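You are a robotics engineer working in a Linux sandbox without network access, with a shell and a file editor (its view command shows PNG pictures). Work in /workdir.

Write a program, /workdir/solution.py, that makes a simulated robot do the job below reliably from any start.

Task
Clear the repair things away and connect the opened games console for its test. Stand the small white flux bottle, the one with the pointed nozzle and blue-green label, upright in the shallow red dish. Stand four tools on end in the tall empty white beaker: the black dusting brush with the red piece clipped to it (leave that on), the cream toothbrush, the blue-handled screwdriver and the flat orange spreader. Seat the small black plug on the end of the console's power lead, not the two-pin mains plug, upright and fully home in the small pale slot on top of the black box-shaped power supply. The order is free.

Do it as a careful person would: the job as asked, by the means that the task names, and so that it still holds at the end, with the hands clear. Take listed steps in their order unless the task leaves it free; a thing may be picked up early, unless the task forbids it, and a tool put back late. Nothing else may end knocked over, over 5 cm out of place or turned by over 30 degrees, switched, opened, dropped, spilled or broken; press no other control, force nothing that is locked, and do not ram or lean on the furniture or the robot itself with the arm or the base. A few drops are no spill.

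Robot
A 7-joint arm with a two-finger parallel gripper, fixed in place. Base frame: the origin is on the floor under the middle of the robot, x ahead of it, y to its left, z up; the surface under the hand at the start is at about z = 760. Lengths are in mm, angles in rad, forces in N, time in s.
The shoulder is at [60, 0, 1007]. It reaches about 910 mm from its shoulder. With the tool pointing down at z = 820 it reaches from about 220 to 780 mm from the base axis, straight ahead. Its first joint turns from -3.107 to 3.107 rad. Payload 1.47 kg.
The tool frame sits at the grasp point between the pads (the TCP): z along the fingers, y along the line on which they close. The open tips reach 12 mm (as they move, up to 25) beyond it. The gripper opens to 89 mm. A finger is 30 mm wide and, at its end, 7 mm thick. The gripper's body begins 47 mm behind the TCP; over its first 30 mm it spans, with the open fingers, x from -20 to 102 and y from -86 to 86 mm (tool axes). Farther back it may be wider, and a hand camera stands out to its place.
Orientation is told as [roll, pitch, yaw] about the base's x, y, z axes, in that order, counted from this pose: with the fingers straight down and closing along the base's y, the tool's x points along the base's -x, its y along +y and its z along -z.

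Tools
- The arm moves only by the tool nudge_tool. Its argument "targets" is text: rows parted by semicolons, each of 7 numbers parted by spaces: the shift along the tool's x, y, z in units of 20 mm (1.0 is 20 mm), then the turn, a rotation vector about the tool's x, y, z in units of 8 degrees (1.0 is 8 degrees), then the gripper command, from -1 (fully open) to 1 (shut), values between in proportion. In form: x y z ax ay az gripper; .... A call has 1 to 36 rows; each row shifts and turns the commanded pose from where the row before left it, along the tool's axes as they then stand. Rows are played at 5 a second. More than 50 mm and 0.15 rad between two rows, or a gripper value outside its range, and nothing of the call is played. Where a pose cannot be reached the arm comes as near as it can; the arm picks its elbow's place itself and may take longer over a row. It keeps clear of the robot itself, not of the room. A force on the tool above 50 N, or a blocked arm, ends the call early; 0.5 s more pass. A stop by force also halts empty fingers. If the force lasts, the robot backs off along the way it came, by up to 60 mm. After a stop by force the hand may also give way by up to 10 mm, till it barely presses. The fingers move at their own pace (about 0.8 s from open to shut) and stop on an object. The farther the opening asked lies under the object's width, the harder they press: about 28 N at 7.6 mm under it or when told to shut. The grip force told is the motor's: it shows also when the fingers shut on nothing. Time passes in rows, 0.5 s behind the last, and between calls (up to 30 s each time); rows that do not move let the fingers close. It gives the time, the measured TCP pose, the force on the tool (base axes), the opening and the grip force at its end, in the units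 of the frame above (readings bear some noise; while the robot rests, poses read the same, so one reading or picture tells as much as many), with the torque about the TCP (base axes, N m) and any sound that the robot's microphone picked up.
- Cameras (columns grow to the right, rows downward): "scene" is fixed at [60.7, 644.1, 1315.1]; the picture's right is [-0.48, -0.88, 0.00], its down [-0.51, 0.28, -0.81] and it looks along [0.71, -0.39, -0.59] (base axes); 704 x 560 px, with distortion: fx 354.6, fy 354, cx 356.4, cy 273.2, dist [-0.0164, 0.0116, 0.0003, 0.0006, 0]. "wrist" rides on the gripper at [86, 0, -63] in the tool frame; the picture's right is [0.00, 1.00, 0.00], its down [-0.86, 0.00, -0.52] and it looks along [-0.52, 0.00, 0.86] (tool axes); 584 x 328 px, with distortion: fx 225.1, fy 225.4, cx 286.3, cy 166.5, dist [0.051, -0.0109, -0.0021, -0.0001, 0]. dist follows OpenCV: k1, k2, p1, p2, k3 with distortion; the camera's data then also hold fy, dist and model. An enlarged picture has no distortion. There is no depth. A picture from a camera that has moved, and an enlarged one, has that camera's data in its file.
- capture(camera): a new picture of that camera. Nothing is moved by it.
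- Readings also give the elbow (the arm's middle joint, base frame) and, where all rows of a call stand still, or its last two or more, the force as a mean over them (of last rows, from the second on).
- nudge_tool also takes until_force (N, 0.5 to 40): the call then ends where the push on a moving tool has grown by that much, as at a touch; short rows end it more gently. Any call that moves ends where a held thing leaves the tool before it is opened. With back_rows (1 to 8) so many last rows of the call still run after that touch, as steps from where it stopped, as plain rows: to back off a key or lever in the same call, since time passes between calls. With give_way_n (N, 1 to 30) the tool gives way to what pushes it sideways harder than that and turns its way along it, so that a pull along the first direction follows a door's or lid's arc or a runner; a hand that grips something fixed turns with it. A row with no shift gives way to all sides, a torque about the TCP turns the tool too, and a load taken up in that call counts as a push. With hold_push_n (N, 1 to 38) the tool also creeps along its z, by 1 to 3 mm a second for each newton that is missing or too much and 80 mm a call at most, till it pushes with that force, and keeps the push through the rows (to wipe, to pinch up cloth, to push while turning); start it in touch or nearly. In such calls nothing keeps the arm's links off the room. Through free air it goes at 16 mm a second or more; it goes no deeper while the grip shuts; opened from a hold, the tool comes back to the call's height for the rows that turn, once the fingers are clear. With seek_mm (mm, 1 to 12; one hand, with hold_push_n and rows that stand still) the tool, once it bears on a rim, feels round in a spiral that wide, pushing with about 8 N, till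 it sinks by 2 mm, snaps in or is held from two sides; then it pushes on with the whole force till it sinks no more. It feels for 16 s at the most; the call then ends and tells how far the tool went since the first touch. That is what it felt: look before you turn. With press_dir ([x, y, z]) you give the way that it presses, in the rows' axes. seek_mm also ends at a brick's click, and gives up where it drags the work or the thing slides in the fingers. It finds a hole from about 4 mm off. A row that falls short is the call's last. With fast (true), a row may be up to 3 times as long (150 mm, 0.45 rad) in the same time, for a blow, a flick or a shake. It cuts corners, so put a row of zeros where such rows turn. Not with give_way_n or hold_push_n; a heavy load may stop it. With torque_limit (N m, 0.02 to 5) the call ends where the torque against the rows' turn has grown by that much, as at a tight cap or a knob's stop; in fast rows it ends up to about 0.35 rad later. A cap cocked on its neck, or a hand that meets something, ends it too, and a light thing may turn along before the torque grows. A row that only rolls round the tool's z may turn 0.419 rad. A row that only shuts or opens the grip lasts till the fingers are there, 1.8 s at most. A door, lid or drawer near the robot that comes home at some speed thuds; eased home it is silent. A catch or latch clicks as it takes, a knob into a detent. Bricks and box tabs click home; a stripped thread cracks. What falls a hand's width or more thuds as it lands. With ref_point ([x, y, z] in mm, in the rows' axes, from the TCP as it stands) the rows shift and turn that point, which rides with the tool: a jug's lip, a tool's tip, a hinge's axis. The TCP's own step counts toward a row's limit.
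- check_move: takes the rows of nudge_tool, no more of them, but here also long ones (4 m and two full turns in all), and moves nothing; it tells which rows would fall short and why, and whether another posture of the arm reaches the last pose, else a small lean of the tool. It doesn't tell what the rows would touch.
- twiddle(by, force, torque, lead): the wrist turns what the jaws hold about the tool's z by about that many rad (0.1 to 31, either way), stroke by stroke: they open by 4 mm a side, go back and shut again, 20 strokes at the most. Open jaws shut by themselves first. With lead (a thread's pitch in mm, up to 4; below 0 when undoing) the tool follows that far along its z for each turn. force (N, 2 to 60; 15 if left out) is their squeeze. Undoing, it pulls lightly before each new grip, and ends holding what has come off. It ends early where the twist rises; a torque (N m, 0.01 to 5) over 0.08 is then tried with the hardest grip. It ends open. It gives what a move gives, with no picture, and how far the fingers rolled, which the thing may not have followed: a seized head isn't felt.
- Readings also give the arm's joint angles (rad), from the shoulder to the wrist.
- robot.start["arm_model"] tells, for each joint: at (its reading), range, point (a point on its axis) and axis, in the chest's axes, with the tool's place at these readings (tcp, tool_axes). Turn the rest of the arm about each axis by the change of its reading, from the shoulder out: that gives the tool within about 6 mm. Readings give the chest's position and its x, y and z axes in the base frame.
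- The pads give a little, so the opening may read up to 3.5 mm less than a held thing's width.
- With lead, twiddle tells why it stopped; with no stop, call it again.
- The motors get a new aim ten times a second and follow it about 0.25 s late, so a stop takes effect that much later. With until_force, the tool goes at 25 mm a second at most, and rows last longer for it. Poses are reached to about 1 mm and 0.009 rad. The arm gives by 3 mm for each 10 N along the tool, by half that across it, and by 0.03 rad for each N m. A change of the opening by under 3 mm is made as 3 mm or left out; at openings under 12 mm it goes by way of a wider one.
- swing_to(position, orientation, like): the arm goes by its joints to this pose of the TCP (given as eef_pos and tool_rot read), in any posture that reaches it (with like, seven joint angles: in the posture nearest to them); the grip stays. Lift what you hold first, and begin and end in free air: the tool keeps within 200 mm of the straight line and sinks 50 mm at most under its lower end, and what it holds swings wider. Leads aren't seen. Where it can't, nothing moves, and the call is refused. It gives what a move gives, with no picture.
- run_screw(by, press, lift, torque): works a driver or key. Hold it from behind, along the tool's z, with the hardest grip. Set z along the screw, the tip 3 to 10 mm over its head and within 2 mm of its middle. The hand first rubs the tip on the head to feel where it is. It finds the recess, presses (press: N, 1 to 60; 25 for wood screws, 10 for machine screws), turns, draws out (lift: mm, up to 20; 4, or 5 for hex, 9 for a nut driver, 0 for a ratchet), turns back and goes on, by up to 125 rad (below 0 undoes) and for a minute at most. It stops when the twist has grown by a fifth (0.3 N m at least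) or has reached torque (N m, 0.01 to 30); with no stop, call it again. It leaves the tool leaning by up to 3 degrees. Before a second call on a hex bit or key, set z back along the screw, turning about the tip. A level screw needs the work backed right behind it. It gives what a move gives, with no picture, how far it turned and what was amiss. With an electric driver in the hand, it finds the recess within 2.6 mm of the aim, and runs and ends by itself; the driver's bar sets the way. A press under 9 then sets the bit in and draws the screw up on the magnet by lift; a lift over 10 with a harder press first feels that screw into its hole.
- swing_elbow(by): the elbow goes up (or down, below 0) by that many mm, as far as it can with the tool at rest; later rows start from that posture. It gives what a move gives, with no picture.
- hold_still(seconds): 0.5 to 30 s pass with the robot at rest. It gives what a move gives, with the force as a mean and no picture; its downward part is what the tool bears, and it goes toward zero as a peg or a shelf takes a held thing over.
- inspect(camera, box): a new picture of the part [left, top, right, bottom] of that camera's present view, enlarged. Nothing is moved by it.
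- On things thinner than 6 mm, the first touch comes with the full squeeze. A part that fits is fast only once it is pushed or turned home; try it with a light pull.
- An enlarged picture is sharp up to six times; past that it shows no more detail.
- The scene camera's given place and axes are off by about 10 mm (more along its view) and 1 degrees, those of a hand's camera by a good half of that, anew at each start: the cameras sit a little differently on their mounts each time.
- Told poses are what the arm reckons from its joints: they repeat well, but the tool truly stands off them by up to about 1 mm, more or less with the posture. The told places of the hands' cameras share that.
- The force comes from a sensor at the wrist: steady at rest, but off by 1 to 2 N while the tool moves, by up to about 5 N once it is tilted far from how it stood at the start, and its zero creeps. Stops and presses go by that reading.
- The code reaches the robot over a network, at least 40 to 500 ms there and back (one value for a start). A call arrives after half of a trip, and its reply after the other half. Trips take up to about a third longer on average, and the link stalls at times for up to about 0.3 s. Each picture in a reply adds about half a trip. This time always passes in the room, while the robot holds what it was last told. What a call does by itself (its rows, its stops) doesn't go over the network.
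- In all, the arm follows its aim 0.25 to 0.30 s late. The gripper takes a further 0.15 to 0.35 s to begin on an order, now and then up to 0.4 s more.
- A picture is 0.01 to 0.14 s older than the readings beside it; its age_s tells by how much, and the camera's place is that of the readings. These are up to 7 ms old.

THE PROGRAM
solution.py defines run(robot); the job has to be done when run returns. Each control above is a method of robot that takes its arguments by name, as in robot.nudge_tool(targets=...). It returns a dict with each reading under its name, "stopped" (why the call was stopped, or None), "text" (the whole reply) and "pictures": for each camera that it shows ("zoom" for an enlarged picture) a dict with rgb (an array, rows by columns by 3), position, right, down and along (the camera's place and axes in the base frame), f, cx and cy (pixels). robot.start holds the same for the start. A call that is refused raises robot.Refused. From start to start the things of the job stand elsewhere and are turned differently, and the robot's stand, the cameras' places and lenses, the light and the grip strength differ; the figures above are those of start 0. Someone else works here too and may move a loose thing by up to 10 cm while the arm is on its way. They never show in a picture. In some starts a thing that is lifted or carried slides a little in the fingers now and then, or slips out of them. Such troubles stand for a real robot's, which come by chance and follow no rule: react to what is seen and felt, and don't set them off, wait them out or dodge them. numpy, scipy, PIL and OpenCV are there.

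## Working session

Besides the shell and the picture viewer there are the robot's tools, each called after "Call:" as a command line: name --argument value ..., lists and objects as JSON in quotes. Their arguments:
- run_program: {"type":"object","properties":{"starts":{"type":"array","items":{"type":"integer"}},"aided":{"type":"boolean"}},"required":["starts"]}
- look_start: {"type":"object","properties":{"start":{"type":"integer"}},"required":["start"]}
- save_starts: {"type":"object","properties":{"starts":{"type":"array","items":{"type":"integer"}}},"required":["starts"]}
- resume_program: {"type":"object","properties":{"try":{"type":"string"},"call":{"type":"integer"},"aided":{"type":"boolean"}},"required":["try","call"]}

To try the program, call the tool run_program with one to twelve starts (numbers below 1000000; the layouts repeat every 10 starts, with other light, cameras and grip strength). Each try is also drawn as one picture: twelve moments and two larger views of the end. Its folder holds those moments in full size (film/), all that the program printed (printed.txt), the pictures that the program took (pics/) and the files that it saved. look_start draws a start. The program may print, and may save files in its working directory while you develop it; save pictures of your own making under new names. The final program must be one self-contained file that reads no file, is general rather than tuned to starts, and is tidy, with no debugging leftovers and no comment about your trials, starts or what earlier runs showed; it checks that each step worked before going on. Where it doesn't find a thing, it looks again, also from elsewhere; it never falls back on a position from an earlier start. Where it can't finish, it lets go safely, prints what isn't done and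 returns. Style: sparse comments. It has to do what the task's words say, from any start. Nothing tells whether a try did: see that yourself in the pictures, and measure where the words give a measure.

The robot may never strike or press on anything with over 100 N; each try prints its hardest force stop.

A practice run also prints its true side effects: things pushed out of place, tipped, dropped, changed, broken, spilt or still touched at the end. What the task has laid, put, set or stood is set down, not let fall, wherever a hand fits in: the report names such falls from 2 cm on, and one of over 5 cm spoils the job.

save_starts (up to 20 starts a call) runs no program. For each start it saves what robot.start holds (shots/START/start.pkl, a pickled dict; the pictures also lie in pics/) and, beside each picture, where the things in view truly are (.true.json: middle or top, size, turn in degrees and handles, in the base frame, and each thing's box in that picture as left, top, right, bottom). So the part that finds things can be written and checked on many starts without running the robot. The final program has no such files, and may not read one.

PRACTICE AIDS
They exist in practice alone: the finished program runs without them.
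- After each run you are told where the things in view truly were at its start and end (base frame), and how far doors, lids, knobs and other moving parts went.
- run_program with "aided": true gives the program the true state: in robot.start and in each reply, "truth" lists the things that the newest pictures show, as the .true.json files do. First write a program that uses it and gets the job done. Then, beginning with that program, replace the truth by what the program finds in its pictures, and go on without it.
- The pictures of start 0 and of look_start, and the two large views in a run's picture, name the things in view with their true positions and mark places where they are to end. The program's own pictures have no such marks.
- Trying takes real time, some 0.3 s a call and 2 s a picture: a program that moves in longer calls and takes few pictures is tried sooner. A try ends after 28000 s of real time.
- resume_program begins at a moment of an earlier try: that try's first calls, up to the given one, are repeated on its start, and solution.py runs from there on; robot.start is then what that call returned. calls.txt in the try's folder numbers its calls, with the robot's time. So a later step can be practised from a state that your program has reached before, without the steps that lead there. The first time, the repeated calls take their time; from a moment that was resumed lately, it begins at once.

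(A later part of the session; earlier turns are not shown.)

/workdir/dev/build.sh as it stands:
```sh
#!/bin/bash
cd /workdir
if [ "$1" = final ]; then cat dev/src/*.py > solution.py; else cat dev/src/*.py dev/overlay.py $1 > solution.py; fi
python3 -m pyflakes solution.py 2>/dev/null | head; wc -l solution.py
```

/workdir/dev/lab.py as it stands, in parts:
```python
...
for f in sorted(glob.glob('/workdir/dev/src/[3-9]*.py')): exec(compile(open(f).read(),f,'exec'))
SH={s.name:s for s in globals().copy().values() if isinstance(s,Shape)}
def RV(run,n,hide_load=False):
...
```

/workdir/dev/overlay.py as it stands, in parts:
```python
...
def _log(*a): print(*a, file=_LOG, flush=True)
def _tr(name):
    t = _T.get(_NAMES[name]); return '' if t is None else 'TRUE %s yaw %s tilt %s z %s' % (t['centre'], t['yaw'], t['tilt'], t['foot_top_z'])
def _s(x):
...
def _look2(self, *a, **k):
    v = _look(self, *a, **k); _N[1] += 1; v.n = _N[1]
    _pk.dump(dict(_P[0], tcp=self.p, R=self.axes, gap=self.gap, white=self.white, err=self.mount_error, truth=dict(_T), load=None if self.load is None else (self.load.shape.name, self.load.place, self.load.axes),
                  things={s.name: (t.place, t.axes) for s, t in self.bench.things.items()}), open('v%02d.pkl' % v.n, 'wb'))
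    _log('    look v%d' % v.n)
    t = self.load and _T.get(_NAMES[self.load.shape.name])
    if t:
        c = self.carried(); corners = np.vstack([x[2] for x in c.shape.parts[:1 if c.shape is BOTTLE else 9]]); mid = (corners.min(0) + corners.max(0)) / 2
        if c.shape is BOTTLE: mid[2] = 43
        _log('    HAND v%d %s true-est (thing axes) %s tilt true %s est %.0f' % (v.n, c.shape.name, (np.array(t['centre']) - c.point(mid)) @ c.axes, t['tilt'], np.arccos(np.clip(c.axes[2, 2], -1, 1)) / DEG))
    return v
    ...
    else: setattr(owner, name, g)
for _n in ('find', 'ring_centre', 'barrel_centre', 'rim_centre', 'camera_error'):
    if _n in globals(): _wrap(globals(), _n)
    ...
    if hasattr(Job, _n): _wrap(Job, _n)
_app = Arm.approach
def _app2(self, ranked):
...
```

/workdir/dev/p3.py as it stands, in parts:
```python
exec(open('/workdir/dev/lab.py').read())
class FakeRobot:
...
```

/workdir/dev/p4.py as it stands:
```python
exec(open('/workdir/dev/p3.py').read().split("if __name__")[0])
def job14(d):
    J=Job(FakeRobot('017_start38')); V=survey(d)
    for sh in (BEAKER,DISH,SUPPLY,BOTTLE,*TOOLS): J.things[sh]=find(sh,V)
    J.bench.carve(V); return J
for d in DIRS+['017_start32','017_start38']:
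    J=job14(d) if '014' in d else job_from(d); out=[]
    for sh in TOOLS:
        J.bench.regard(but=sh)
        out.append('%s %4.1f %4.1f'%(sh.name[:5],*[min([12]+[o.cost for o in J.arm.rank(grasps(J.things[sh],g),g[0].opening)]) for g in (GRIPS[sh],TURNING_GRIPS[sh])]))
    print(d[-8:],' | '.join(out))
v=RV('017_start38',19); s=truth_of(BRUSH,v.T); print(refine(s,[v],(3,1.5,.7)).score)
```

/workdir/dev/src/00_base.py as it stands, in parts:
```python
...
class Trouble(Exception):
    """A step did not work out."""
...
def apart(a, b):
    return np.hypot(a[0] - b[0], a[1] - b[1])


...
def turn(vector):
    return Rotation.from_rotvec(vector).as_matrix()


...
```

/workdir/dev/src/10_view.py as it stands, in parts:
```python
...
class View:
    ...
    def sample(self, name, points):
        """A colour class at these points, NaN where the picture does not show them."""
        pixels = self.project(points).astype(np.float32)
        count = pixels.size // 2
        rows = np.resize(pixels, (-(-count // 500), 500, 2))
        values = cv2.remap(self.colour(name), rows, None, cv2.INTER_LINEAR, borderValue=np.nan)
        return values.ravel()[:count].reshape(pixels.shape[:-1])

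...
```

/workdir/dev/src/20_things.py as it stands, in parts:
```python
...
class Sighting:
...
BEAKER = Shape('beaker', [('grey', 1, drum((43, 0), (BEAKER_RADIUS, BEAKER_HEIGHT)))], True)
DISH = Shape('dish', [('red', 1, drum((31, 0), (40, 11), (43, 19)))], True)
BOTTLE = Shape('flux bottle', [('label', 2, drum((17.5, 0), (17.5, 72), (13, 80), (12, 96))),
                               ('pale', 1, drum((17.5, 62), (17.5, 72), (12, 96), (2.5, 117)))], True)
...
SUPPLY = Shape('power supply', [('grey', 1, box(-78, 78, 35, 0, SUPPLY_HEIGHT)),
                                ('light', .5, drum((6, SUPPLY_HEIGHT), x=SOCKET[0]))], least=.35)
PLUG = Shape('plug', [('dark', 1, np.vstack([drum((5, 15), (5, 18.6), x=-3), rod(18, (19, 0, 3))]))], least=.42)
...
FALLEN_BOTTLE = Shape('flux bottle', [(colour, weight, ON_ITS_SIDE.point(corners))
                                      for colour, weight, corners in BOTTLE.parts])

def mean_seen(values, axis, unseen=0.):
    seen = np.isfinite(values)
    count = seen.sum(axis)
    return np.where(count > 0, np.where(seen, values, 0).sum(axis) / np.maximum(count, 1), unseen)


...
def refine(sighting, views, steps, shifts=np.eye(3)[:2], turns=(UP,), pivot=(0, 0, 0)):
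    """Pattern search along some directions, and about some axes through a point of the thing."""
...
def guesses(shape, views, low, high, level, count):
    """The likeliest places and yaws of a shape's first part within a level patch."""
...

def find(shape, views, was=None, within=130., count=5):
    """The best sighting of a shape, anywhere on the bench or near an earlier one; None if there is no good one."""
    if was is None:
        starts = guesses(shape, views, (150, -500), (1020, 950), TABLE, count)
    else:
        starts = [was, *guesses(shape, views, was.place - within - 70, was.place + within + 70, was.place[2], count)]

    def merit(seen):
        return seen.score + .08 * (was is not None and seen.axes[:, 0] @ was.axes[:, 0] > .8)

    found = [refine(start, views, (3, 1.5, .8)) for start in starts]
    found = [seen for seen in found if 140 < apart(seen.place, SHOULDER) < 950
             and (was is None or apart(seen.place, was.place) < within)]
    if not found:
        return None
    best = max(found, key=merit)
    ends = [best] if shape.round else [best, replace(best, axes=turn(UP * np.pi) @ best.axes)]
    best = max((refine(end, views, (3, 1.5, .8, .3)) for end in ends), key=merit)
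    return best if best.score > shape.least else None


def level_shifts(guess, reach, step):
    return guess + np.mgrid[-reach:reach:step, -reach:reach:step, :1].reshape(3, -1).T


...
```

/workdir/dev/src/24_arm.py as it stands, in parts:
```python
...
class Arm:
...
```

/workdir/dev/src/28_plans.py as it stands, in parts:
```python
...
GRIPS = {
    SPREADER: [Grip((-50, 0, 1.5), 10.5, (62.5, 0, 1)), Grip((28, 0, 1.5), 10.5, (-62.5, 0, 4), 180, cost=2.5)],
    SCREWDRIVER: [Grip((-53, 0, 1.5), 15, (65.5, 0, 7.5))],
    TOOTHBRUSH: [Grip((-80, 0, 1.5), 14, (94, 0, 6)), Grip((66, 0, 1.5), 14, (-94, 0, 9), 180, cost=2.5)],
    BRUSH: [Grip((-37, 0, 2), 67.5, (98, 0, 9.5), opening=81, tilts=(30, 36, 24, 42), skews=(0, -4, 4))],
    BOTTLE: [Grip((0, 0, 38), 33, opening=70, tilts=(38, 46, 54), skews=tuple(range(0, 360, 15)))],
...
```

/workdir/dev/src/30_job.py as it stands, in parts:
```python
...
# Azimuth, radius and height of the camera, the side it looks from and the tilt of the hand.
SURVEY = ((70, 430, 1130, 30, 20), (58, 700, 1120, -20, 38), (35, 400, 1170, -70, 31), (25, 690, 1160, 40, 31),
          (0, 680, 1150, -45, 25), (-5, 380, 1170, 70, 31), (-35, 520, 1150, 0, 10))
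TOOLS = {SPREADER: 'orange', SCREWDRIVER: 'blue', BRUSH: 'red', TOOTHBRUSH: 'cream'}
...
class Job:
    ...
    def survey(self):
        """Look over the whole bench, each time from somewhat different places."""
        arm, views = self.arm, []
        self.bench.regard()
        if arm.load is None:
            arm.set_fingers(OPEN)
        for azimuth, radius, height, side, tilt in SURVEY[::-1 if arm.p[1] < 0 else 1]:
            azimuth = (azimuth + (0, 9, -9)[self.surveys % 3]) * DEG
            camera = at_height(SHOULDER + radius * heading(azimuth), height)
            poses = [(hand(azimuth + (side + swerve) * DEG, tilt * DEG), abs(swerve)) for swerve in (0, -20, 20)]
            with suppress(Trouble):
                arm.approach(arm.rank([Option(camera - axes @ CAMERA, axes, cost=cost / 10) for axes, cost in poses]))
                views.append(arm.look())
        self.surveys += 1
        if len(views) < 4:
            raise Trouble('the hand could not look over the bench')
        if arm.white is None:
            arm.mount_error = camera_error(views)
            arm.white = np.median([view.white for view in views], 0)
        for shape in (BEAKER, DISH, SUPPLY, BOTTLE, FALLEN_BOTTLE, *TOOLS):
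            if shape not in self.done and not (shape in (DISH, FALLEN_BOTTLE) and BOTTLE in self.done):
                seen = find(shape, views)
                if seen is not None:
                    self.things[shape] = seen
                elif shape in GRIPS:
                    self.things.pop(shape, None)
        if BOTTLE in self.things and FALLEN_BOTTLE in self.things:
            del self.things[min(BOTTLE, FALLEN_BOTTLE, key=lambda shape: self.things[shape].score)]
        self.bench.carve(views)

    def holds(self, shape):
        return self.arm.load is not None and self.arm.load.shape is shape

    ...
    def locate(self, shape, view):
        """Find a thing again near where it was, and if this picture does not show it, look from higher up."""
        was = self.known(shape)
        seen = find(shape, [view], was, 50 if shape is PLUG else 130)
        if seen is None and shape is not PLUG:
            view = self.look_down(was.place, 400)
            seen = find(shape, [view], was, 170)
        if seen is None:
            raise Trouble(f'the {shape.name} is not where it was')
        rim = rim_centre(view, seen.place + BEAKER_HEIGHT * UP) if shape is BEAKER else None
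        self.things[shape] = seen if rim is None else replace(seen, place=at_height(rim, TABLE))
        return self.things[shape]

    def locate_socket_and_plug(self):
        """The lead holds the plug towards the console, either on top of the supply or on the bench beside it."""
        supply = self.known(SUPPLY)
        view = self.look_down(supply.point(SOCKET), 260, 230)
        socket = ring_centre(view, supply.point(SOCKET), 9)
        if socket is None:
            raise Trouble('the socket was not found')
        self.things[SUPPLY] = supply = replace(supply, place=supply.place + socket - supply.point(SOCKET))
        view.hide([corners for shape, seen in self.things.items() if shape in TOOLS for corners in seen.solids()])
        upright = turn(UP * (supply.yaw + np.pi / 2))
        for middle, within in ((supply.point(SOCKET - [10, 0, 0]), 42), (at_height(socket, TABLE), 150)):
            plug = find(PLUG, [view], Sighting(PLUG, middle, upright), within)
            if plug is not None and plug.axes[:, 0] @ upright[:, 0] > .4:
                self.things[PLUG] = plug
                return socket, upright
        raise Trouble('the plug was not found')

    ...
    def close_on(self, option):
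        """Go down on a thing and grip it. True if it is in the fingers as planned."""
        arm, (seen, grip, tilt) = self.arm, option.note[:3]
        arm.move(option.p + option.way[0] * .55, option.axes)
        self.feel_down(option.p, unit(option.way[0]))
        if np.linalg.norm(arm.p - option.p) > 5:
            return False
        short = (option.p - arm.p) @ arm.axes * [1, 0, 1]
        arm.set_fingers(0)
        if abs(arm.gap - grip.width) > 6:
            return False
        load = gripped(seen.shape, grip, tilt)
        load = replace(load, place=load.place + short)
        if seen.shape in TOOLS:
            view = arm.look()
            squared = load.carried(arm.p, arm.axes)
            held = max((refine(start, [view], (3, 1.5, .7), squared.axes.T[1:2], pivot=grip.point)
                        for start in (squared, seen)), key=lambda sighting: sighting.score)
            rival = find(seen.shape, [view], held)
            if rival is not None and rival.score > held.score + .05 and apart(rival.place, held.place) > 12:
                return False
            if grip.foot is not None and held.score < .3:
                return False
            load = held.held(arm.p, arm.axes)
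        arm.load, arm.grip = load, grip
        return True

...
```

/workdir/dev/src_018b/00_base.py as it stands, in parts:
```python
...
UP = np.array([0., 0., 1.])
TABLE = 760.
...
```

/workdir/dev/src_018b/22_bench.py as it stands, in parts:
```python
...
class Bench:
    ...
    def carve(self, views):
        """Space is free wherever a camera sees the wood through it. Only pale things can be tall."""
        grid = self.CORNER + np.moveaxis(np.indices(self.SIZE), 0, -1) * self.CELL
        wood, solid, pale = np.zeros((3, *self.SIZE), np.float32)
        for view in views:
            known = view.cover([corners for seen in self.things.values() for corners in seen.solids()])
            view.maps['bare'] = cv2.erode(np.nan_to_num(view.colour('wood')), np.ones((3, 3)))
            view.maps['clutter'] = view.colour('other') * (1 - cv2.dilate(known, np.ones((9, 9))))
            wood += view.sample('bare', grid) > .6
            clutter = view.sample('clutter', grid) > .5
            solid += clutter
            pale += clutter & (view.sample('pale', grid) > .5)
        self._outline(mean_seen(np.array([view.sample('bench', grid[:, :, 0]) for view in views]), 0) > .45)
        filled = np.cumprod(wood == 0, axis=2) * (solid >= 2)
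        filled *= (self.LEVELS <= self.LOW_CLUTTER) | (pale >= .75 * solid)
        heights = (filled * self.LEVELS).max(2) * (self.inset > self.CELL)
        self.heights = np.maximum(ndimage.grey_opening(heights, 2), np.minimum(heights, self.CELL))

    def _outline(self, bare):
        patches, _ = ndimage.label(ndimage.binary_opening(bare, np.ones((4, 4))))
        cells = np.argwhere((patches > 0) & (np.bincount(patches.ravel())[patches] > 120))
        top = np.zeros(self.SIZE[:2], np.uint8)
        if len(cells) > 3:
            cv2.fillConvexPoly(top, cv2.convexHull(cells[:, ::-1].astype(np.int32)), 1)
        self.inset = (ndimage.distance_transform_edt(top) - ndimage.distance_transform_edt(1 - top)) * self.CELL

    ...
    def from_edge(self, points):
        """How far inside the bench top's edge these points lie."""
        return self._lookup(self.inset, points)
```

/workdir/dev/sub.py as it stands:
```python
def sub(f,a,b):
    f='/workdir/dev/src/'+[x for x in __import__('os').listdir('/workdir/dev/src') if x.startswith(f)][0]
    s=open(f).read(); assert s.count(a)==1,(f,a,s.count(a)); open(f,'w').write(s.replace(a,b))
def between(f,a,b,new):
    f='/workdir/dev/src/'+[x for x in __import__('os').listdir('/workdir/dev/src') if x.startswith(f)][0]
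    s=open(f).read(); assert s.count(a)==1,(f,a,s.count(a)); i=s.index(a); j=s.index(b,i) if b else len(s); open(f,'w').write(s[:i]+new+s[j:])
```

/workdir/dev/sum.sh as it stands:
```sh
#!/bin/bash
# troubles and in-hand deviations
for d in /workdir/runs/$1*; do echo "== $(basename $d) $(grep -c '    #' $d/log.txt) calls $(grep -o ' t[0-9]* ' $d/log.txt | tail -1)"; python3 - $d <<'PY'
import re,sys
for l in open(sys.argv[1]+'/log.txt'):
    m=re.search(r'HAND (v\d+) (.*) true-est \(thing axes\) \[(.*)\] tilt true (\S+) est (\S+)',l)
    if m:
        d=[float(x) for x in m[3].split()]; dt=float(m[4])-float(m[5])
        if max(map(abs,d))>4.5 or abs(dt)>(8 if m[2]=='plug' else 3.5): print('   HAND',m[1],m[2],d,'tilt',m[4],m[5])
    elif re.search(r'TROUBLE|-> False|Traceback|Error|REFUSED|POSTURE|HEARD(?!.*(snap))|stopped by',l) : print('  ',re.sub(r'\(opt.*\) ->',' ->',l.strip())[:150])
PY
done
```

View /workdir/v/m.png

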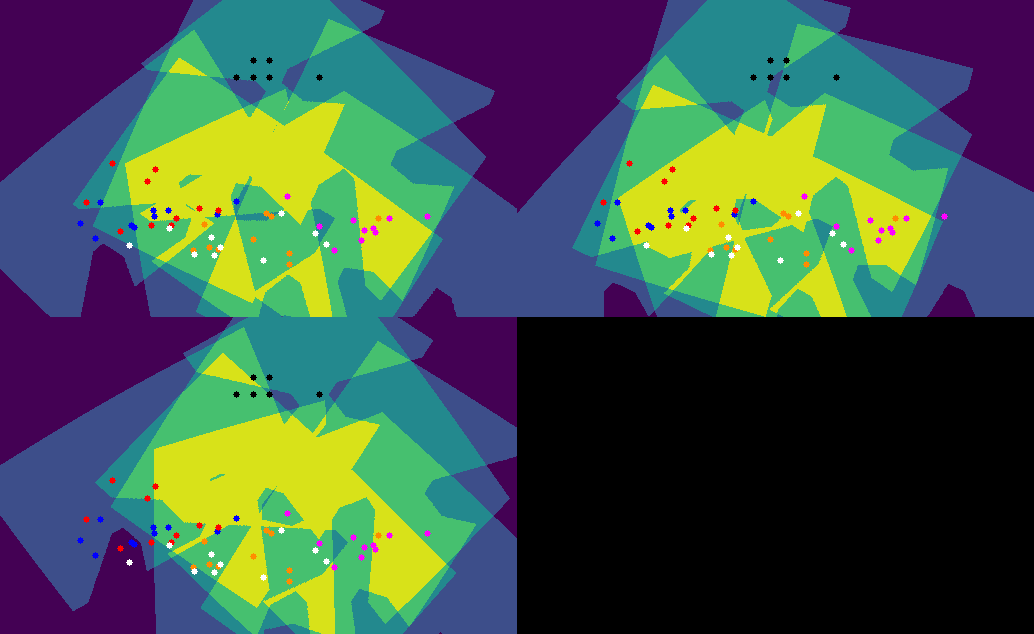

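```bash
cd /workdir && python3 - <<'EOF'
exec(open('dev/sub.py').read())
between('30','SURVEY = (','TOOLS =','''SURVEY = ((77, 430, 1130, 25, 20), (64, 700, 1120, -20, 38), (40, 400, 1170, -70, 31), (28, 690, 1160, 40, 31),
          (2, 680, 1150, -45, 25), (-3, 380, 1170, 70, 31), (-36, 520, 1150, 0, 10))
''')
sub('30',"(0, 9, -9)[self.surveys % 3]","(0, 6, -4)[self.surveys % 3]")
between('30',"        for shape in (BEAKER, DISH, SUPPLY, BOTTLE, FALLEN","    def holds",'''        self.bench.outline(views)
        for shape in (BEAKER, DISH, SUPPLY, BOTTLE, FALLEN_BOTTLE, *TOOLS):
            if shape not in self.done and not (shape in (DISH, FALLEN_BOTTLE) and BOTTLE in self.done):
                seen = best_of([guess for guess in guesses(shape, views, (150, -500), (1020, 950), TABLE, 20)
                                if self.bench.from_edge(guess.place[None]) > 0][:12], views)
                if seen is not None:
                    self.things[shape] = seen
        if BOTTLE in self.things and FALLEN_BOTTLE in self.things:
            del self.things[min(BOTTLE, FALLEN_BOTTLE, key=lambda shape: self.things[shape].score)]
        self.bench.carve(views)

''')
sub('30',"""        if seen is None:
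            raise Trouble(f'the {shape.name} is not where it was')
        rim =""","""        if seen is None:
            if shape in GRIPS:
                del self.things[shape]
            raise Trouble(f'the {shape.name} is not where it was')
        rim =""")
between('20','def find(','def level_shifts','''def best_of(starts, views, merit=lambda seen: seen.score):
    """The best sighting that these guesses lead to, or None if there is no good one."""
    found = [seen for seen in (refine(start, views, (3, 1.5, .8)) for start in starts) if merit(seen) > 0]
    if not found:
        return None
    best = max(found, key=merit)
    ends = [best] if best.shape.round else [best, replace(best, axes=turn(UP * np.pi) @ best.axes)]
    best = max((refine(end, views, (3, 1.5, .8, .3)) for end in ends), key=merit)
    return best if best.score > best.shape.least else None


def find_near(was, view, within):
    """A thing near an earlier sighting. Where its ends look alike, it is taken to point the same way."""
    def merit(seen):
        return (apart(seen.place, was.place) < within) * (seen.score + .08 * (seen.axes[:, 0] @ was.axes[:, 0] > .8))

    patch = was.place - within - 70, was.place + within + 70
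    return best_of([was, *guesses(was.shape, [view], *patch, was.place[2], 5)], [view], merit)


''')
sub('30',"find(shape, [view], was, 50 if shape is PLUG else 130)","find_near(was, view, 50 if shape is PLUG else 130)")
sub('30',"find(shape, [view], was, 170)","find_near(was, view, 170)")
sub('30',"find(PLUG, [view], Sighting(PLUG, middle, upright), within)","find_near(Sighting(PLUG, middle, upright), view, within)")
sub('30',"find(seen.shape, [view], held)","find_near(held, view, 130)")
sub('22',"""        self._outline(mean_seen(np.array([view.sample('bench', grid[:, :, 0]) for view in views]), 0) > .45)
""","")
sub('22',"""        grid = self.CORNER + np.moveaxis(np.indices(self.SIZE), 0, -1) * self.CELL
        wood,""","""        grid = self._grid()
        wood,""")
between('22',"    def _outline(self, bare):","        patches, _","""    def _grid(self):
        return self.CORNER + np.moveaxis(np.indices(self.SIZE), 0, -1) * self.CELL

    def outline(self, views):
        \"\"\"The bench top is the hull of the large patches of its wood.\"\"\"
        level = self._grid()[:, :, 0]
        bare = mean_seen(np.array([view.sample('bench', level) for view in views]), 0) > .45
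""")
sub('20',"""                                      for colour, weight, corners in BOTTLE.parts])""","""                                      for colour, weight, corners in BOTTLE.parts], least=.6)""")
s=open('dev/overlay.py').read()
s=s.replace("for _n in ('find', 'ring_centre'","for _n in ('ring_centre'")
s=s.replace("_app = Arm.approach","""_bo = best_of
def best_of(starts, views, *a):
    t0 = _time.process_time(); r = _bo(starts, views, *a)
    if starts: _log('  find(%s %s) -> %s %s [%.1fs]' % (starts[0].shape.name + ('-fallen' if starts[0].shape is FALLEN_BOTTLE else ''), _s(views), _s(r), _tr(starts[0].shape.name), _time.process_time() - t0))
    return r
_app = Arm.approach""")
s=s.replace("if ' ' in","if ' ' in")
open('dev/overlay.py','w').write(s)
s=open('dev/lab.py').read()
s+='''
def find(shape,V): return best_of(guesses(shape,V,(150,-500),(1020,950),TABLE,8),V)
'''
s=s.replace("SH={s.name:s for s in globals().copy().values() if isinstance(s,Shape)}","SH={s.name:s for s in globals().copy().values() if isinstance(s,Shape) and s is not FALLEN_BOTTLE}")
open('dev/lab.py','w').write(s)
s=open('dev/overlay.py').read().replace("things={s.name: (t.place, t.axes) for s, t in self.bench.things.items()}","things={s.name: (t.place, t.axes) for s, t in self.bench.things.items() if s is not FALLEN_BOTTLE}")
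open('dev/overlay.py','w').write(s)
EOF
sed -i 's/J.bench.carve(V)/J.bench.outline(V); J.bench.carve(V)/' dev/p4.py dev/p3.py; dev/build.sh
```

```text
1517 solution.py
```

Call:
run_program --starts '[40,41,43,45,48,49]' --aided true

```text
start 40: the program ran to its end; ended at 714 s after 411 calls; force stops 0; side effects: none; picture: runs/019_start40/film.png
truly, at the start (base frame, mm): flux bottle middle [560.0, 663.0, 803.0], turned -145.0 degrees; screw dish top [740.0, 110.0, 764.0], turned -90.0 degrees; dusting brush middle [868.0, 241.0, 769.0], turned -81.0 degrees; water beaker middle [460.0, 138.0, 825.0], turned -8.0 degrees; toothbrush middle [349.0, 53.0, 767.0], turned -104.0 degrees; torx screwdriver middle [401.0, 537.0, 767.0], turned -45.0 degrees; paste spreader middle [378.0, 388.0, 764.0], turned -8.0 degrees; console lead plug middle [738.0, 277.0, 771.0], turned -89.0 degrees; console power supply middle [610.0, 255.0, 784.0], turned 180.0 degrees; 12 V key middle [570.0, 258.0, 810.0], slid to -0.0 (shut 0.0, open 2.0); alcohol bottle cap middle [574.0, 472.0, 924.0], turned -89.0 degrees; soldering station power key middle [690.0, 28.0, 846.0], slid to -0.0 (shut 0.0, open 2.0); soldering iron lead middle [580.0, -6.0, 769.0]
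truly, at the end (base frame, mm): flux bottle middle [740.0, 111.0, 807.0], turned 124.0 degrees; screw dish top [740.0, 110.0, 764.0], turned -90.0 degrees; dusting brush middle [466.0, 136.0, 826.0], turned -128.0 degrees; water beaker middle [460.0, 138.0, 825.0], turned -8.0 degrees; toothbrush middle [479.0, 110.0, 856.0], turned -32.0 degrees; torx screwdriver middle [433.0, 143.0, 829.0], turned -3.0 degrees; paste spreader middle [456.0, 163.0, 826.0], turned -72.0 degrees; console lead plug middle [671.0, 264.0, 818.0], turned -94.0 degrees; console power supply middle [610.0, 255.0, 784.0], turned -180.0 degrees; keycap puller middle [478.0, 148.0, 854.0], turned -128.0 degrees; 12 V key middle [570.0, 258.0, 810.0], slid to -0.0 (shut 0.0, open 2.0); soldering iron lead middle [580.0, -6.0, 769.0]; soldering station power key middle [690.0, 28.0, 846.0], slid to -0.0 (shut 0.0, open 2.0); practice board middle [655.0, 155.0, 770.0], turned -90.0 degrees; flux bottle nozzle cap middle [740.0, 111.0, 861.0], turned 124.0 degrees; temperature dial middle [732.0, -24.0, 853.0], turned to -120.0 degrees (shut -120.0, open 120.0)
truly, parts that move: 12 V key slides from 0 (shut) to 2 (open) mm: -0 at the start, -0 to -0 on the way, -0 at the end; soldering station power key slides from 0 (shut) to 2 (open) mm: -0 at the start, -0 to -0 on the way, -0 at the end; resistor box lid turns from 0 (shut) to 105 (open) degrees: -0 at the start, -0 to -0 on the way, -0 at the end; cooling fan rotor turns from 0 (shut) to 360 (open) degrees: -0 at the start, -0.2 to -0 on the way, -0.2 at the end; temperature dial turns from -120 (shut) to 120 (open) degrees: -120 at the start, -120 to -120 on the way, -120 at the end; brass wool slides from 0 (shut) to 12 (open) mm: -0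 at the start, -0 to -0 on the way, -0 at the end; near box latch turns from 0 (shut) to 90 (open) degrees: -0 at the start, -0 to -0 on the way, -0 at the end
Trouble: the toothbrush was not found.
Trouble: the toothbrush was not found.
Trouble: the socket was not found.
Trouble: the socket was not found.
Trouble: the socket was not found.
Trouble: the toothbrush was not found.
Trouble: the toothbrush was not found.
Trouble: the toothbrush was not found.
Not done: plug, toothbrush.

start 41: the program ran to its end; ended at 406 s after 255 calls; force stops 0; side effects: none; picture: runs/019_start41/film.png
truly, at the start (base frame, mm): flux bottle middle [543.0, 535.0, 803.0], turned -104.0 degrees; screw dish top [690.0, -90.0, 764.0], turned -90.0 degrees; dusting brush middle [818.0, 41.0, 769.0], turned -81.0 degrees; water beaker middle [402.0, -281.0, 825.0], turned 127.0 degrees; toothbrush middle [318.0, 20.0, 767.0], turned 154.0 degrees; torx screwdriver middle [447.0, 290.0, 767.0], turned -109.0 degrees; paste spreader middle [394.0, -136.0, 764.0], turned 18.0 degrees; console lead plug middle [688.0, 77.0, 771.0], turned -89.0 degrees; console power supply middle [560.0, 55.0, 784.0], turned 180.0 degrees; soldering iron lead middle [530.0, -206.0, 769.0]
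truly, at the end (base frame, mm): flux bottle middle [689.0, -91.0, 807.0], turned -179.0 degrees; screw dish top [690.0, -90.0, 764.0], turned -90.0 degrees; dusting brush middle [402.0, -285.0, 830.0], turned -60.0 degrees; water beaker middle [402.0, -281.0, 825.0], turned 127.0 degrees; toothbrush middle [407.0, -260.0, 846.0], turned -59.0 degrees; torx screwdriver middle [386.0, -294.0, 827.0], turned -12.0 degrees; paste spreader middle [377.0, -282.0, 827.0], turned -24.0 degrees; console lead plug middle [621.0, 63.0, 818.0], turned -95.0 degrees; console power supply middle [560.0, 55.0, 784.0], turned 180.0 degrees; keycap puller middle [395.0, -264.0, 854.0], turned -60.0 degrees; soldering iron lead middle [530.0, -206.0, 769.0]; soldering station power key middle [640.0, -172.0, 846.0], slid to -0.0 (shut 0.0, open 2.0); soldering iron middle [657.0, -315.0, 800.0], turned 0.0 degrees; temperature dial middle [682.0, -224.0, 853.0], turned to -120.0 degrees (shut -120.0, open 120.0); brass wool middle [620.0, -410.0, 782.0], slid to -0.0 (shut 0.0, open 12.0); soldering station middle [670.0, -200.0, 802.0], turned -90.0 degrees
truly, parts that move: soldering station power key slides from 0 (shut) to 2 (open) mm: -0 at the start, -0 to -0 on the way, -0 at the end; temperature dial turns from -120 (shut) to 120 (open) degrees: -120 at the start, -120 to -120 on the way, -120 at the end; 12 V key slides from 0 (shut) to 2 (open) mm: -0 at the start, -0 to -0 on the way, -0 at the end; brass wool slides from 0 (shut) to 12 (open) mm: -0 at the start, -0 to -0 on the way, -0 at the end; cooling fan rotor turns from 0 (shut) to 360 (open) degrees: -0 at the start, -0.1 to -0 on the way, -0.1 at the end; resistor box lid turns from 0 (shut) to 105 (open) degrees: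 -0 at the start, -0 to -0 on the way, -0 at the end; near box latch turns from 0 (shut) to 90 (open) degrees: -0 at the start, -0 to -0 on the way, -0 at the end
Trouble: a move was stopped: stopped in row 5: the held thing left the tool; the commanded pose is now the measured one.
All done.

start 43: the program ran to its end; ended at 377 s after 236 calls; force stops 0; side effects: none; picture: runs/019_start43/film.png
truly, at the start (base frame, mm): flux bottle middle [442.0, 741.0, 803.0], turned -156.0 degrees; screw dish top [690.0, 110.0, 764.0], turned -90.0 degrees; dusting brush middle [818.0, 241.0, 769.0], turned -81.0 degrees; water beaker middle [364.0, -119.0, 825.0], turned -103.0 degrees; toothbrush middle [366.0, 493.0, 767.0], turned 37.0 degrees; torx screwdriver middle [406.0, 348.0, 767.0], turned -75.0 degrees; paste spreader middle [289.0, 133.0, 764.0], turned -111.0 degrees; console lead plug middle [688.0, 277.0, 771.0], turned -89.0 degrees; console power supply middle [560.0, 255.0, 784.0], turned 180.0 degrees; alcohol bottle cap middle [524.0, 472.0, 924.0], turned -89.0 degrees; isopropyl alcohol bottle middle [524.0, 472.0, 844.0], turned -89.0 degrees; 12 V key middle [520.0, 258.0, 810.0], slid to -0.0 (shut 0.0, open 2.0); console front cover middle [580.0, 451.0, 785.0], turned -90.0 degrees
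truly, at the end (base frame, mm): flux bottle middle [689.0, 111.0, 807.0], turned 128.0 degrees; screw dish top [690.0, 110.0, 764.0], turned -90.0 degrees; dusting brush middle [370.0, -123.0, 827.0], turned -157.0 degrees; water beaker middle [366.0, -120.0, 825.0], turned -100.0 degrees; toothbrush middle [376.0, -157.0, 857.0], turned 104.0 degrees; torx screwdriver middle [350.0, -99.0, 829.0], turned -44.0 degrees; paste spreader middle [374.0, -99.0, 826.0], turned -104.0 degrees; console lead plug middle [621.0, 264.0, 818.0], turned -94.0 degrees; console power supply middle [560.0, 255.0, 784.0], turned -180.0 degrees; keycap puller middle [386.0, -119.0, 854.0], turned -157.0 degrees; soldering iron lead middle [530.0, -6.0, 769.0]; soldering station power key middle [640.0, 28.0, 846.0], slid to -0.0 (shut 0.0, open 2.0); soldering iron middle [657.0, -115.0, 800.0], turned 0.0 degrees; temperature dial middle [682.0, -24.0, 853.0], turned to -120.0 degrees (shut -120.0, open 120.0); brass wool middle [620.0, -210.0, 782.0], slid to -0.0 (shut 0.0, open 12.0); brass wool tip cleaner middle [620.0, -210.0, 774.0], turned -90.0 degrees
truly, parts that move: 12 V key slides from 0 (shut) to 2 (open) mm: -0 at the start, -0 to -0 on the way, -0 at the end; resistor box lid turns from 0 (shut) to 105 (open) degrees: -0 at the start, -0 to -0 on the way, -0 at the end; cooling fan rotor turns from 0 (shut) to 360 (open) degrees: -0 at the start, -0 to 0.1 on the way, 0.1 at the end; soldering station power key slides from 0 (shut) to 2 (open) mm: -0 at the start, -0 to -0 on the way, -0 at the end; temperature dial turns from -120 (shut) to 120 (open) degrees: -120 at the start, -120 to -120 on the way, -120 at the end; fume extractor key slides from 0 (shut)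 to 2 (open) mm: -0 at the start, -0 to -0 on the way, -0 at the end; brass wool slides from 0 (shut) to 12 (open) mm: -0 at the start, -0 to -0 on the way, -0 at the end; near box latch turns from 0 (shut) to 90 (open) degrees: -0 at the start, -0 to -0 on the way, -0 at the end
All done.

start 45: the program ran to its end; ended at 717 s after 483 calls; force stops 0; side effects: none; picture: runs/019_start45/film.png
truly, at the start (base frame, mm): flux bottle middle [425.0, 401.0, 803.0], turned 120.0 degrees; screw dish top [690.0, 160.0, 764.0], turned -90.0 degrees; dusting brush middle [818.0, 291.0, 769.0], turned -81.0 degrees; water beaker middle [329.0, -84.0, 825.0], turned 106.0 degrees; toothbrush middle [313.0, 612.0, 767.0], turned 141.0 degrees; torx screwdriver middle [381.0, 760.0, 767.0], turned 145.0 degrees; paste spreader middle [298.0, 420.0, 764.0], turned -122.0 degrees; console lead plug middle [688.0, 327.0, 771.0], turned -89.0 degrees; console power supply middle [560.0, 305.0, 784.0], turned 180.0 degrees; flux bottle nozzle cap middle [425.0, 401.0, 857.0], turned 120.0 degrees; 12 V key middle [520.0, 308.0, 810.0], slid to -0.0 (shut 0.0, open 2.0); soldering station power key middle [640.0, 78.0, 846.0], slid to -0.0 (shut 0.0, open 2.0); alcohol bottle cap middle [524.0, 522.0, 924.0], turned -88.0 degrees; soldering iron lead middle [530.0, 44.0, 769.0]
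truly, at the end (base frame, mm): flux bottle middle [689.0, 160.0, 807.0], turned 135.0 degrees; screw dish top [690.0, 160.0, 764.0], turned -90.0 degrees; dusting brush middle [328.0, -95.0, 826.0], turned -12.0 degrees; water beaker middle [331.0, -89.0, 825.0], turned 101.0 degrees; toothbrush middle [327.0, -52.0, 857.0], turned -88.0 degrees; torx screwdriver middle [328.0, -81.0, 818.0], turned -172.0 degrees; paste spreader middle [341.0, -102.0, 821.0], turned 114.0 degrees; console lead plug middle [621.0, 314.0, 818.0], turned -95.0 degrees; console power supply middle [560.0, 305.0, 784.0], turned -180.0 degrees; soldering iron lead middle [530.0, 44.0, 769.0]; brass wool middle [620.0, -160.0, 782.0], slid to -0.0 (shut 0.0, open 12.0); brass wool tip cleaner middle [620.0, -160.0, 774.0], turned -90.0 degrees; soldering iron middle [657.0, -65.0, 800.0], turned 0.0 degrees; soldering station power key middle [640.0, 78.0, 846.0], slid to -0.0 (shut 0.0, open 2.0); soldering iron stand middle [650.0, -65.0, 783.0], turned -90.0 degrees
truly, parts that move: 12 V key slides from 0 (shut) to 2 (open) mm: -0 at the start, -0 to -0 on the way, -0 at the end; soldering station power key slides from 0 (shut) to 2 (open) mm: -0 at the start, -0 to -0 on the way, -0 at the end; resistor box lid turns from 0 (shut) to 105 (open) degrees: -0 at the start, -0 to -0 on the way, -0 at the end; cooling fan rotor turns from 0 (shut) to 360 (open) degrees: -0 at the start, -0 to -0 on the way, -0 at the end; temperature dial turns from -120 (shut) to 120 (open) degrees: -120 at the start, -120 to -120 on the way, -120 at the end; fume extractor key slides from 0 (shut) to 2 (open) mm: -0 at the start, -0 to -0 on the way, -0 at the end; brass wool slides from 0 (shut)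 to 12 (open) mm: -0 at the start, -0 to -0 on the way, -0 at the end; near box latch turns from 0 (shut) to 90 (open) degrees: -0 at the start, -0 to -0 on the way, -0 at the end
Trouble: the brush slipped out of the fingers.
Trouble: the toothbrush slipped out of the fingers.
Trouble: the toothbrush slipped out of the fingers.
Trouble: the socket was not found.
Trouble: the socket was not found.
Trouble: the socket was not found.
Not done: plug.

start 48: the program ran to its end; ended at 463 s after 246 calls; force stops 0; side effects: none; picture: runs/019_start48/film.png
truly, at the start (base frame, mm): flux bottle middle [394.0, 472.0, 803.0], turned -59.0 degrees; screw dish top [690.0, 110.0, 764.0], turned -90.0 degrees; dusting brush middle [818.0, 241.0, 769.0], turned -81.0 degrees; water beaker middle [298.0, -4.0, 825.0], turned -169.0 degrees; toothbrush middle [286.0, 418.0, 767.0], turned 110.0 degrees; torx screwdriver middle [443.0, 699.0, 767.0], turned 49.0 degrees; paste spreader middle [331.0, 239.0, 764.0], turned -146.0 degrees; console lead plug middle [688.0, 277.0, 771.0], turned -89.0 degrees; console power supply middle [560.0, 255.0, 784.0], turned 180.0 degrees; soldering station power key middle [640.0, 28.0, 846.0], slid to -0.0 (shut 0.0, open 2.0); soldering iron lead middle [530.0, -6.0, 769.0]; temperature dial middle [682.0, -24.0, 853.0], turned to -120.0 degrees (shut -120.0, open 120.0); 12 V key middle [520.0, 258.0, 810.0], slid to -0.0 (shut 0.0, open 2.0); soldering station middle [670.0, 0.0, 802.0], turned -90.0 degrees; soldering iron middle [657.0, -115.0, 800.0], turned 0.0 degrees
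truly, at the end (base frame, mm): flux bottle middle [690.0, 112.0, 807.0], turned -89.0 degrees; screw dish top [690.0, 110.0, 764.0], turned -90.0 degrees; dusting brush middle [302.0, -7.0, 826.0], turned -169.0 degrees; water beaker middle [298.0, -4.0, 825.0], turned -169.0 degrees; toothbrush middle [314.0, -37.0, 857.0], turned 122.0 degrees; torx screwdriver middle [283.0, -28.0, 829.0], turned 67.0 degrees; paste spreader middle [285.0, 18.0, 826.0], turned -60.0 degrees; console lead plug middle [621.0, 264.0, 818.0], turned -95.0 degrees; console power supply middle [560.0, 255.0, 784.0], turned -180.0 degrees; keycap puller middle [318.0, -7.0, 854.0], turned -169.0 degrees; soldering iron lead middle [530.0, -6.0, 769.0]; 12 V key middle [520.0, 258.0, 810.0], slid to -0.0 (shut 0.0, open 2.0); soldering station power key middle [640.0, 28.0, 846.0], slid to -0.0 (shut 0.0, open 2.0); practice board middle [605.0, 155.0, 770.0], turned -90.0 degrees; temperature dial middle [682.0, -24.0, 853.0], turned to -120.0 degrees (shut -120.0, open 120.0); flux bottle nozzle cap middle [690.0, 112.0, 861.0], turned -89.0 degrees
truly, parts that move: soldering station power key slides from 0 (shut) to 2 (open) mm: -0 at the start, -0 to -0 on the way, -0 at the end; temperature dial turns from -120 (shut) to 120 (open) degrees: -120 at the start, -120 to -120 on the way, -120 at the end; 12 V key slides from 0 (shut) to 2 (open) mm: -0 at the start, -0 to -0 on the way, -0 at the end; resistor box lid turns from 0 (shut) to 105 (open) degrees: -0 at the start, -0 to -0 on the way, -0 at the end; cooling fan rotor turns from 0 (shut) to 360 (open) degrees: -0 at the start, -0 to -0 on the way, 0 at the end; fume extractor key slides from 0 (shut) to 2 (open) mm: -0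 at the start, -0 to -0 on the way, -0 at the end; brass wool slides from 0 (shut) to 12 (open) mm: -0 at the start, -0 to -0 on the way, -0 at the end; near box latch turns from 0 (shut) to 90 (open) degrees: -0 at the start, -0 to -0 on the way, -0 at the end
Trouble: the screwdriver slipped out of the fingers.
All done.

start 49: the program ran to its end; ended at 634 s after 361 calls; force stops 0; side effects: none; picture: runs/019_start49/film.png
truly, at the start (base frame, mm): flux bottle middle [357.0, 640.0, 803.0], turned 113.0 degrees; screw dish top [690.0, 60.0, 764.0], turned -90.0 degrees; dusting brush middle [818.0, 191.0, 769.0], turned -81.0 degrees; water beaker middle [354.0, -125.0, 825.0], turned -86.0 degrees; toothbrush middle [268.0, 211.0, 767.0], turned -122.0 degrees; torx screwdriver middle [419.0, 496.0, 767.0], turned 132.0 degrees; paste spreader middle [308.0, 372.0, 764.0], turned 79.0 degrees; console lead plug middle [688.0, 227.0, 771.0], turned -89.0 degrees; console power supply middle [560.0, 205.0, 784.0], turned 180.0 degrees; soldering station power key middle [640.0, -22.0, 846.0], slid to -0.0 (shut 0.0, open 2.0); soldering iron lead middle [530.0, -56.0, 769.0]; temperature dial middle [682.0, -74.0, 853.0], turned to -120.0 degrees (shut -120.0, open 120.0); 12 V key middle [520.0, 208.0, 810.0], slid to -0.0 (shut 0.0, open 2.0)
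truly, at the end (base frame, mm): flux bottle middle [690.0, 58.0, 807.0], turned 42.0 degrees; screw dish top [690.0, 60.0, 764.0], turned -90.0 degrees; dusting brush middle [362.0, -130.0, 827.0], turned -124.0 degrees; water beaker middle [354.0, -125.0, 825.0], turned -86.0 degrees; toothbrush middle [359.0, -161.0, 857.0], turned 89.0 degrees; torx screwdriver middle [338.0, -123.0, 821.0], turned -102.0 degrees; paste spreader middle [352.0, -123.0, 813.0], turned -98.0 degrees; console lead plug middle [621.0, 213.0, 818.0], turned -93.0 degrees; console power supply middle [560.0, 205.0, 784.0], turned -180.0 degrees; keycap puller middle [374.0, -118.0, 854.0], turned -124.0 degrees; soldering iron lead middle [530.0, -56.0, 769.0]; soldering iron middle [657.0, -165.0, 800.0], turned 0.0 degrees; soldering station power key middle [640.0, -22.0, 846.0], slid to -0.0 (shut 0.0, open 2.0); brass wool middle [620.0, -260.0, 782.0], slid to -0.0 (shut 0.0, open 12.0); brass wool tip cleaner middle [620.0, -260.0, 774.0], turned -90.0 degrees; temperature dial middle [682.0, -74.0, 853.0], turned to -120.0 degrees (shut -120.0, open 120.0)
truly, parts that move: soldering station power key slides from 0 (shut) to 2 (open) mm: -0 at the start, -0 to -0 on the way, -0 at the end; temperature dial turns from -120 (shut) to 120 (open) degrees: -120 at the start, -120 to -120 on the way, -120 at the end; 12 V key slides from 0 (shut) to 2 (open) mm: -0 at the start, -0 to -0 on the way, -0 at the end; brass wool slides from 0 (shut) to 12 (open) mm: -0 at the start, -0 to -0 on the way, -0 at the end; cooling fan rotor turns from 0 (shut) to 360 (open) degrees: -0 at the start, -0.2 to -0 on the way, -0.2 at the end; resistor box lid turns from 0 (shut) to 105 (open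) degrees: -0 at the start, -0 to -0 on the way, -0 at the end; near box latch turns from 0 (shut) to 90 (open) degrees: -0 at the start, -0 to -0 on the way, -0 at the end; fume extractor key slides from 0 (shut) to 2 (open) mm: -0 at the start, -0 to -0 on the way, -0 at the end
Trouble: there is no clear way for the hand.
Trouble: the spreader was not found.
Trouble: the spreader was not found.
Trouble: the spreader was not found.
Not done: spreader, plug.
```

```bash
cd /workdir; dev/sum.sh 019 | cut -c1-130; grep -h -B3 "check_socket" runs/019_start4[059]/log.txt | cut -c1-150 | grep -v "^--" | head -60
```

```text
== 019_start40 294 calls  t713 
   HAND v25 plug [-0.7, 0.1, -6.6] tilt 7 0
   stand_tool TROUBLE the toothbrush was not found
   stand_tool TROUBLE the toothbrush was not found
   seat_plug TROUBLE the socket was not found
   seat_plug TROUBLE the socket was not found
   seat_plug TROUBLE the socket was not found
   stand_tool TROUBLE the toothbrush was not found
   stand_tool TROUBLE the toothbrush was not found
   stand_tool TROUBLE the toothbrush was not found
== 019_start41 193 calls  t406 
   close_on -> False  [0.0s]
   pick TROUBLE a move was stopped: stopped in row 5: the held thing left the tool; the commanded pose is now the measured one
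   stand_tool TROUBLE a move was stopped: stopped in row 5: the held thing left the tool; the commanded pose is now the measured o
   put_down TROUBLE the brush slipped out of the fingers
   HAND v37 plug [2.4, -0.7, -7.2] tilt 5 0
== 019_start43 182 calls  t376 
   close_on -> False  [0.0s]
   insert -> False  [0.1s]
   HAND v29 plug [-1.4, -0.0, -7.1] tilt 7 0
== 019_start45 357 calls  t717 
   close_on -> False  [0.1s]
   HAND v18 screwdriver [7.5, -12.9, -5.8] tilt 31 20
   HAND v19 screwdriver [8.0, -0.5, -4.2] tilt 88 84
   pick TROUBLE the brush slipped out of the fingers
   stand_tool TROUBLE the brush slipped out of the fingers
   close_on -> False  [0.0s]
   close_on -> False  [0.0s]
   close_on -> False  [0.0s]
   #186 swing_to REFUSED it found no way there; nothing moved
   insert -> False  [0.0s]
   #210 swing_to REFUSED it found no way there; nothing moved
   HAND v42 brush [10.0, 2.2, 0.1] tilt 86 89
   HAND v46 plug [-2.3, -2.1, -6.9] tilt 5 0
   pick TROUBLE the toothbrush slipped out of the fingers
   stand_tool TROUBLE the toothbrush slipped out of the fingers
   pick TROUBLE the toothbrush slipped out of the fingers
   stand_tool TROUBLE the toothbrush slipped out of the fingers
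   seat_plug TROUBLE the socket was not found
   seat_plug TROUBLE the socket was not found
   seat_plug TROUBLE the socket was not found
== 019_start48 187 calls  t462 
   #2 swing_to REFUSED it found no way there; nothing moved
   #3 swing_to REFUSED it found no way there; nothing moved
   pick TROUBLE the screwdriver slipped out of the fingers
   stand_tool TROUBLE the screwdriver slipped out of the fingers
   HAND v26 screwdriver [4.7, 0.6, -2.3] tilt 85 85
   HAND v35 plug [0.4, -0.1, -7.4] tilt 5 0
== 019_start49 270 calls  t633 
   #35 swing_to REFUSED it found no way there; nothing moved
   #36 swing_to REFUSED it found no way there; nothing moved
   #37 swing_to REFUSED it found no way there; nothing moved
   #38 swing_to REFUSED it found no way there; nothing moved
   bring TROUBLE there is no clear way for the hand
   stand_tool TROUBLE there is no clear way for the hand
   HAND v37 plug [0.2, -0.4, -7.7] tilt 4 0
   #254 t447 swing [ 411.6 -136.1 1150.7] F[-0.2 -0.8  0.5] gap 10.1 POSTURE [-0.2 -0.  -0.3  1.5  0.2  2.   1.6] vs [-0.5 -0.   0
   stand_tool TROUBLE the spreader was not found
   stand_tool TROUBLE the spreader was not found
   stand_tool TROUBLE the spreader was not found
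    look v26
  barrel_centre(v26 [669.9 253.8 827. ]) -> [670.2 255.9 827. ]  [0.0s]
  ring_centre(v26 [669.9 253.8 808. ]) -> None  [0.0s]
  check_socket() -> [plug]  [0.1s]
    look v51
  barrel_centre(v51 [537.8 254.6 827. ]) -> None  [0.0s]
  ring_centre(v51 [537.8 254.6 808. ]) -> None  [0.0s]
  check_socket() -> []  [0.1s]
    look v62
  barrel_centre(v62 [537.8 254.6 827. ]) -> None  [0.0s]
  ring_centre(v62 [537.8 254.6 808. ]) -> None  [0.0s]
  check_socket() -> []  [0.1s]
    look v71
  barrel_centre(v71 [537.8 254.6 827. ]) -> None  [0.0s]
  ring_centre(v71 [537.8 254.6 808. ]) -> None  [0.0s]
  check_socket() -> []  [0.1s]
    look v80
  barrel_centre(v80 [747.1 427.4 827. ]) -> [752.6 418.9 827. ]  [0.0s]
  ring_centre(v80 [747.1 427.4 808. ]) -> None  [0.0s]
  check_socket() -> []  [0.1s]
    look v47
  barrel_centre(v47 [619.4 304.6 827. ]) -> [618.7 307.2 827. ]  [0.0s]
  ring_centre(v47 [619.4 304.6 808. ]) -> None  [0.0s]
  check_socket() -> [plug]  [0.1s]
    look v76
  barrel_centre(v76 [485.3 306.  827. ]) -> [481.5 301.  827. ]  [0.0s]
  ring_centre(v76 [485.3 306.  808. ]) -> None  [0.0s]
  check_socket() -> []  [0.1s]
    look v87
  barrel_centre(v87 [485.7 305.  827. ]) -> None  [0.0s]
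  ring_centre(v87 [485.7 305.  808. ]) -> None  [0.0s]
  check_socket() -> []  [0.1s]
    look v96
  barrel_centre(v96 [483.4 303.7 827. ]) -> [480.  298.3 827. ]  [0.0s]
  ring_centre(v96 [483.4 303.7 808. ]) -> None  [0.0s]
  check_socket() -> []  [0.1s]
    look v105
  barrel_centre(v105 [485.8 306.7 827. ]) -> None  [0.0s]
  ring_centre(v105 [485.8 306.7 808. ]) -> None  [0.0s]
  check_socket() -> []  [0.1s]
    look v38
  barrel_centre(v38 [618.6 203.9 827. ]) -> [619.1 205.3 827. ]  [0.0s]
  ring_centre(v38 [618.6 203.9 808. ]) -> None  [0.0s]
  check_socket() -> [plug]  [0.1s]
    look v47
  barrel_centre(v47 [618.6 203.9 827. ]) -> [618.4 204.5 827. ]  [0.0s]
  ring_centre(v47 [618.6 203.9 808. ]) -> None  [0.0s]
  check_socket() -> [plug]  [0.1s]
    look v74
  barrel_centre(v74 [498.  203.4 827. ]) -> None  [0.0s]
  ring_centre(v74 [498.  203.4 808. ]) -> None  [0.0s]
  check_socket() -> []  [0.1s]
```

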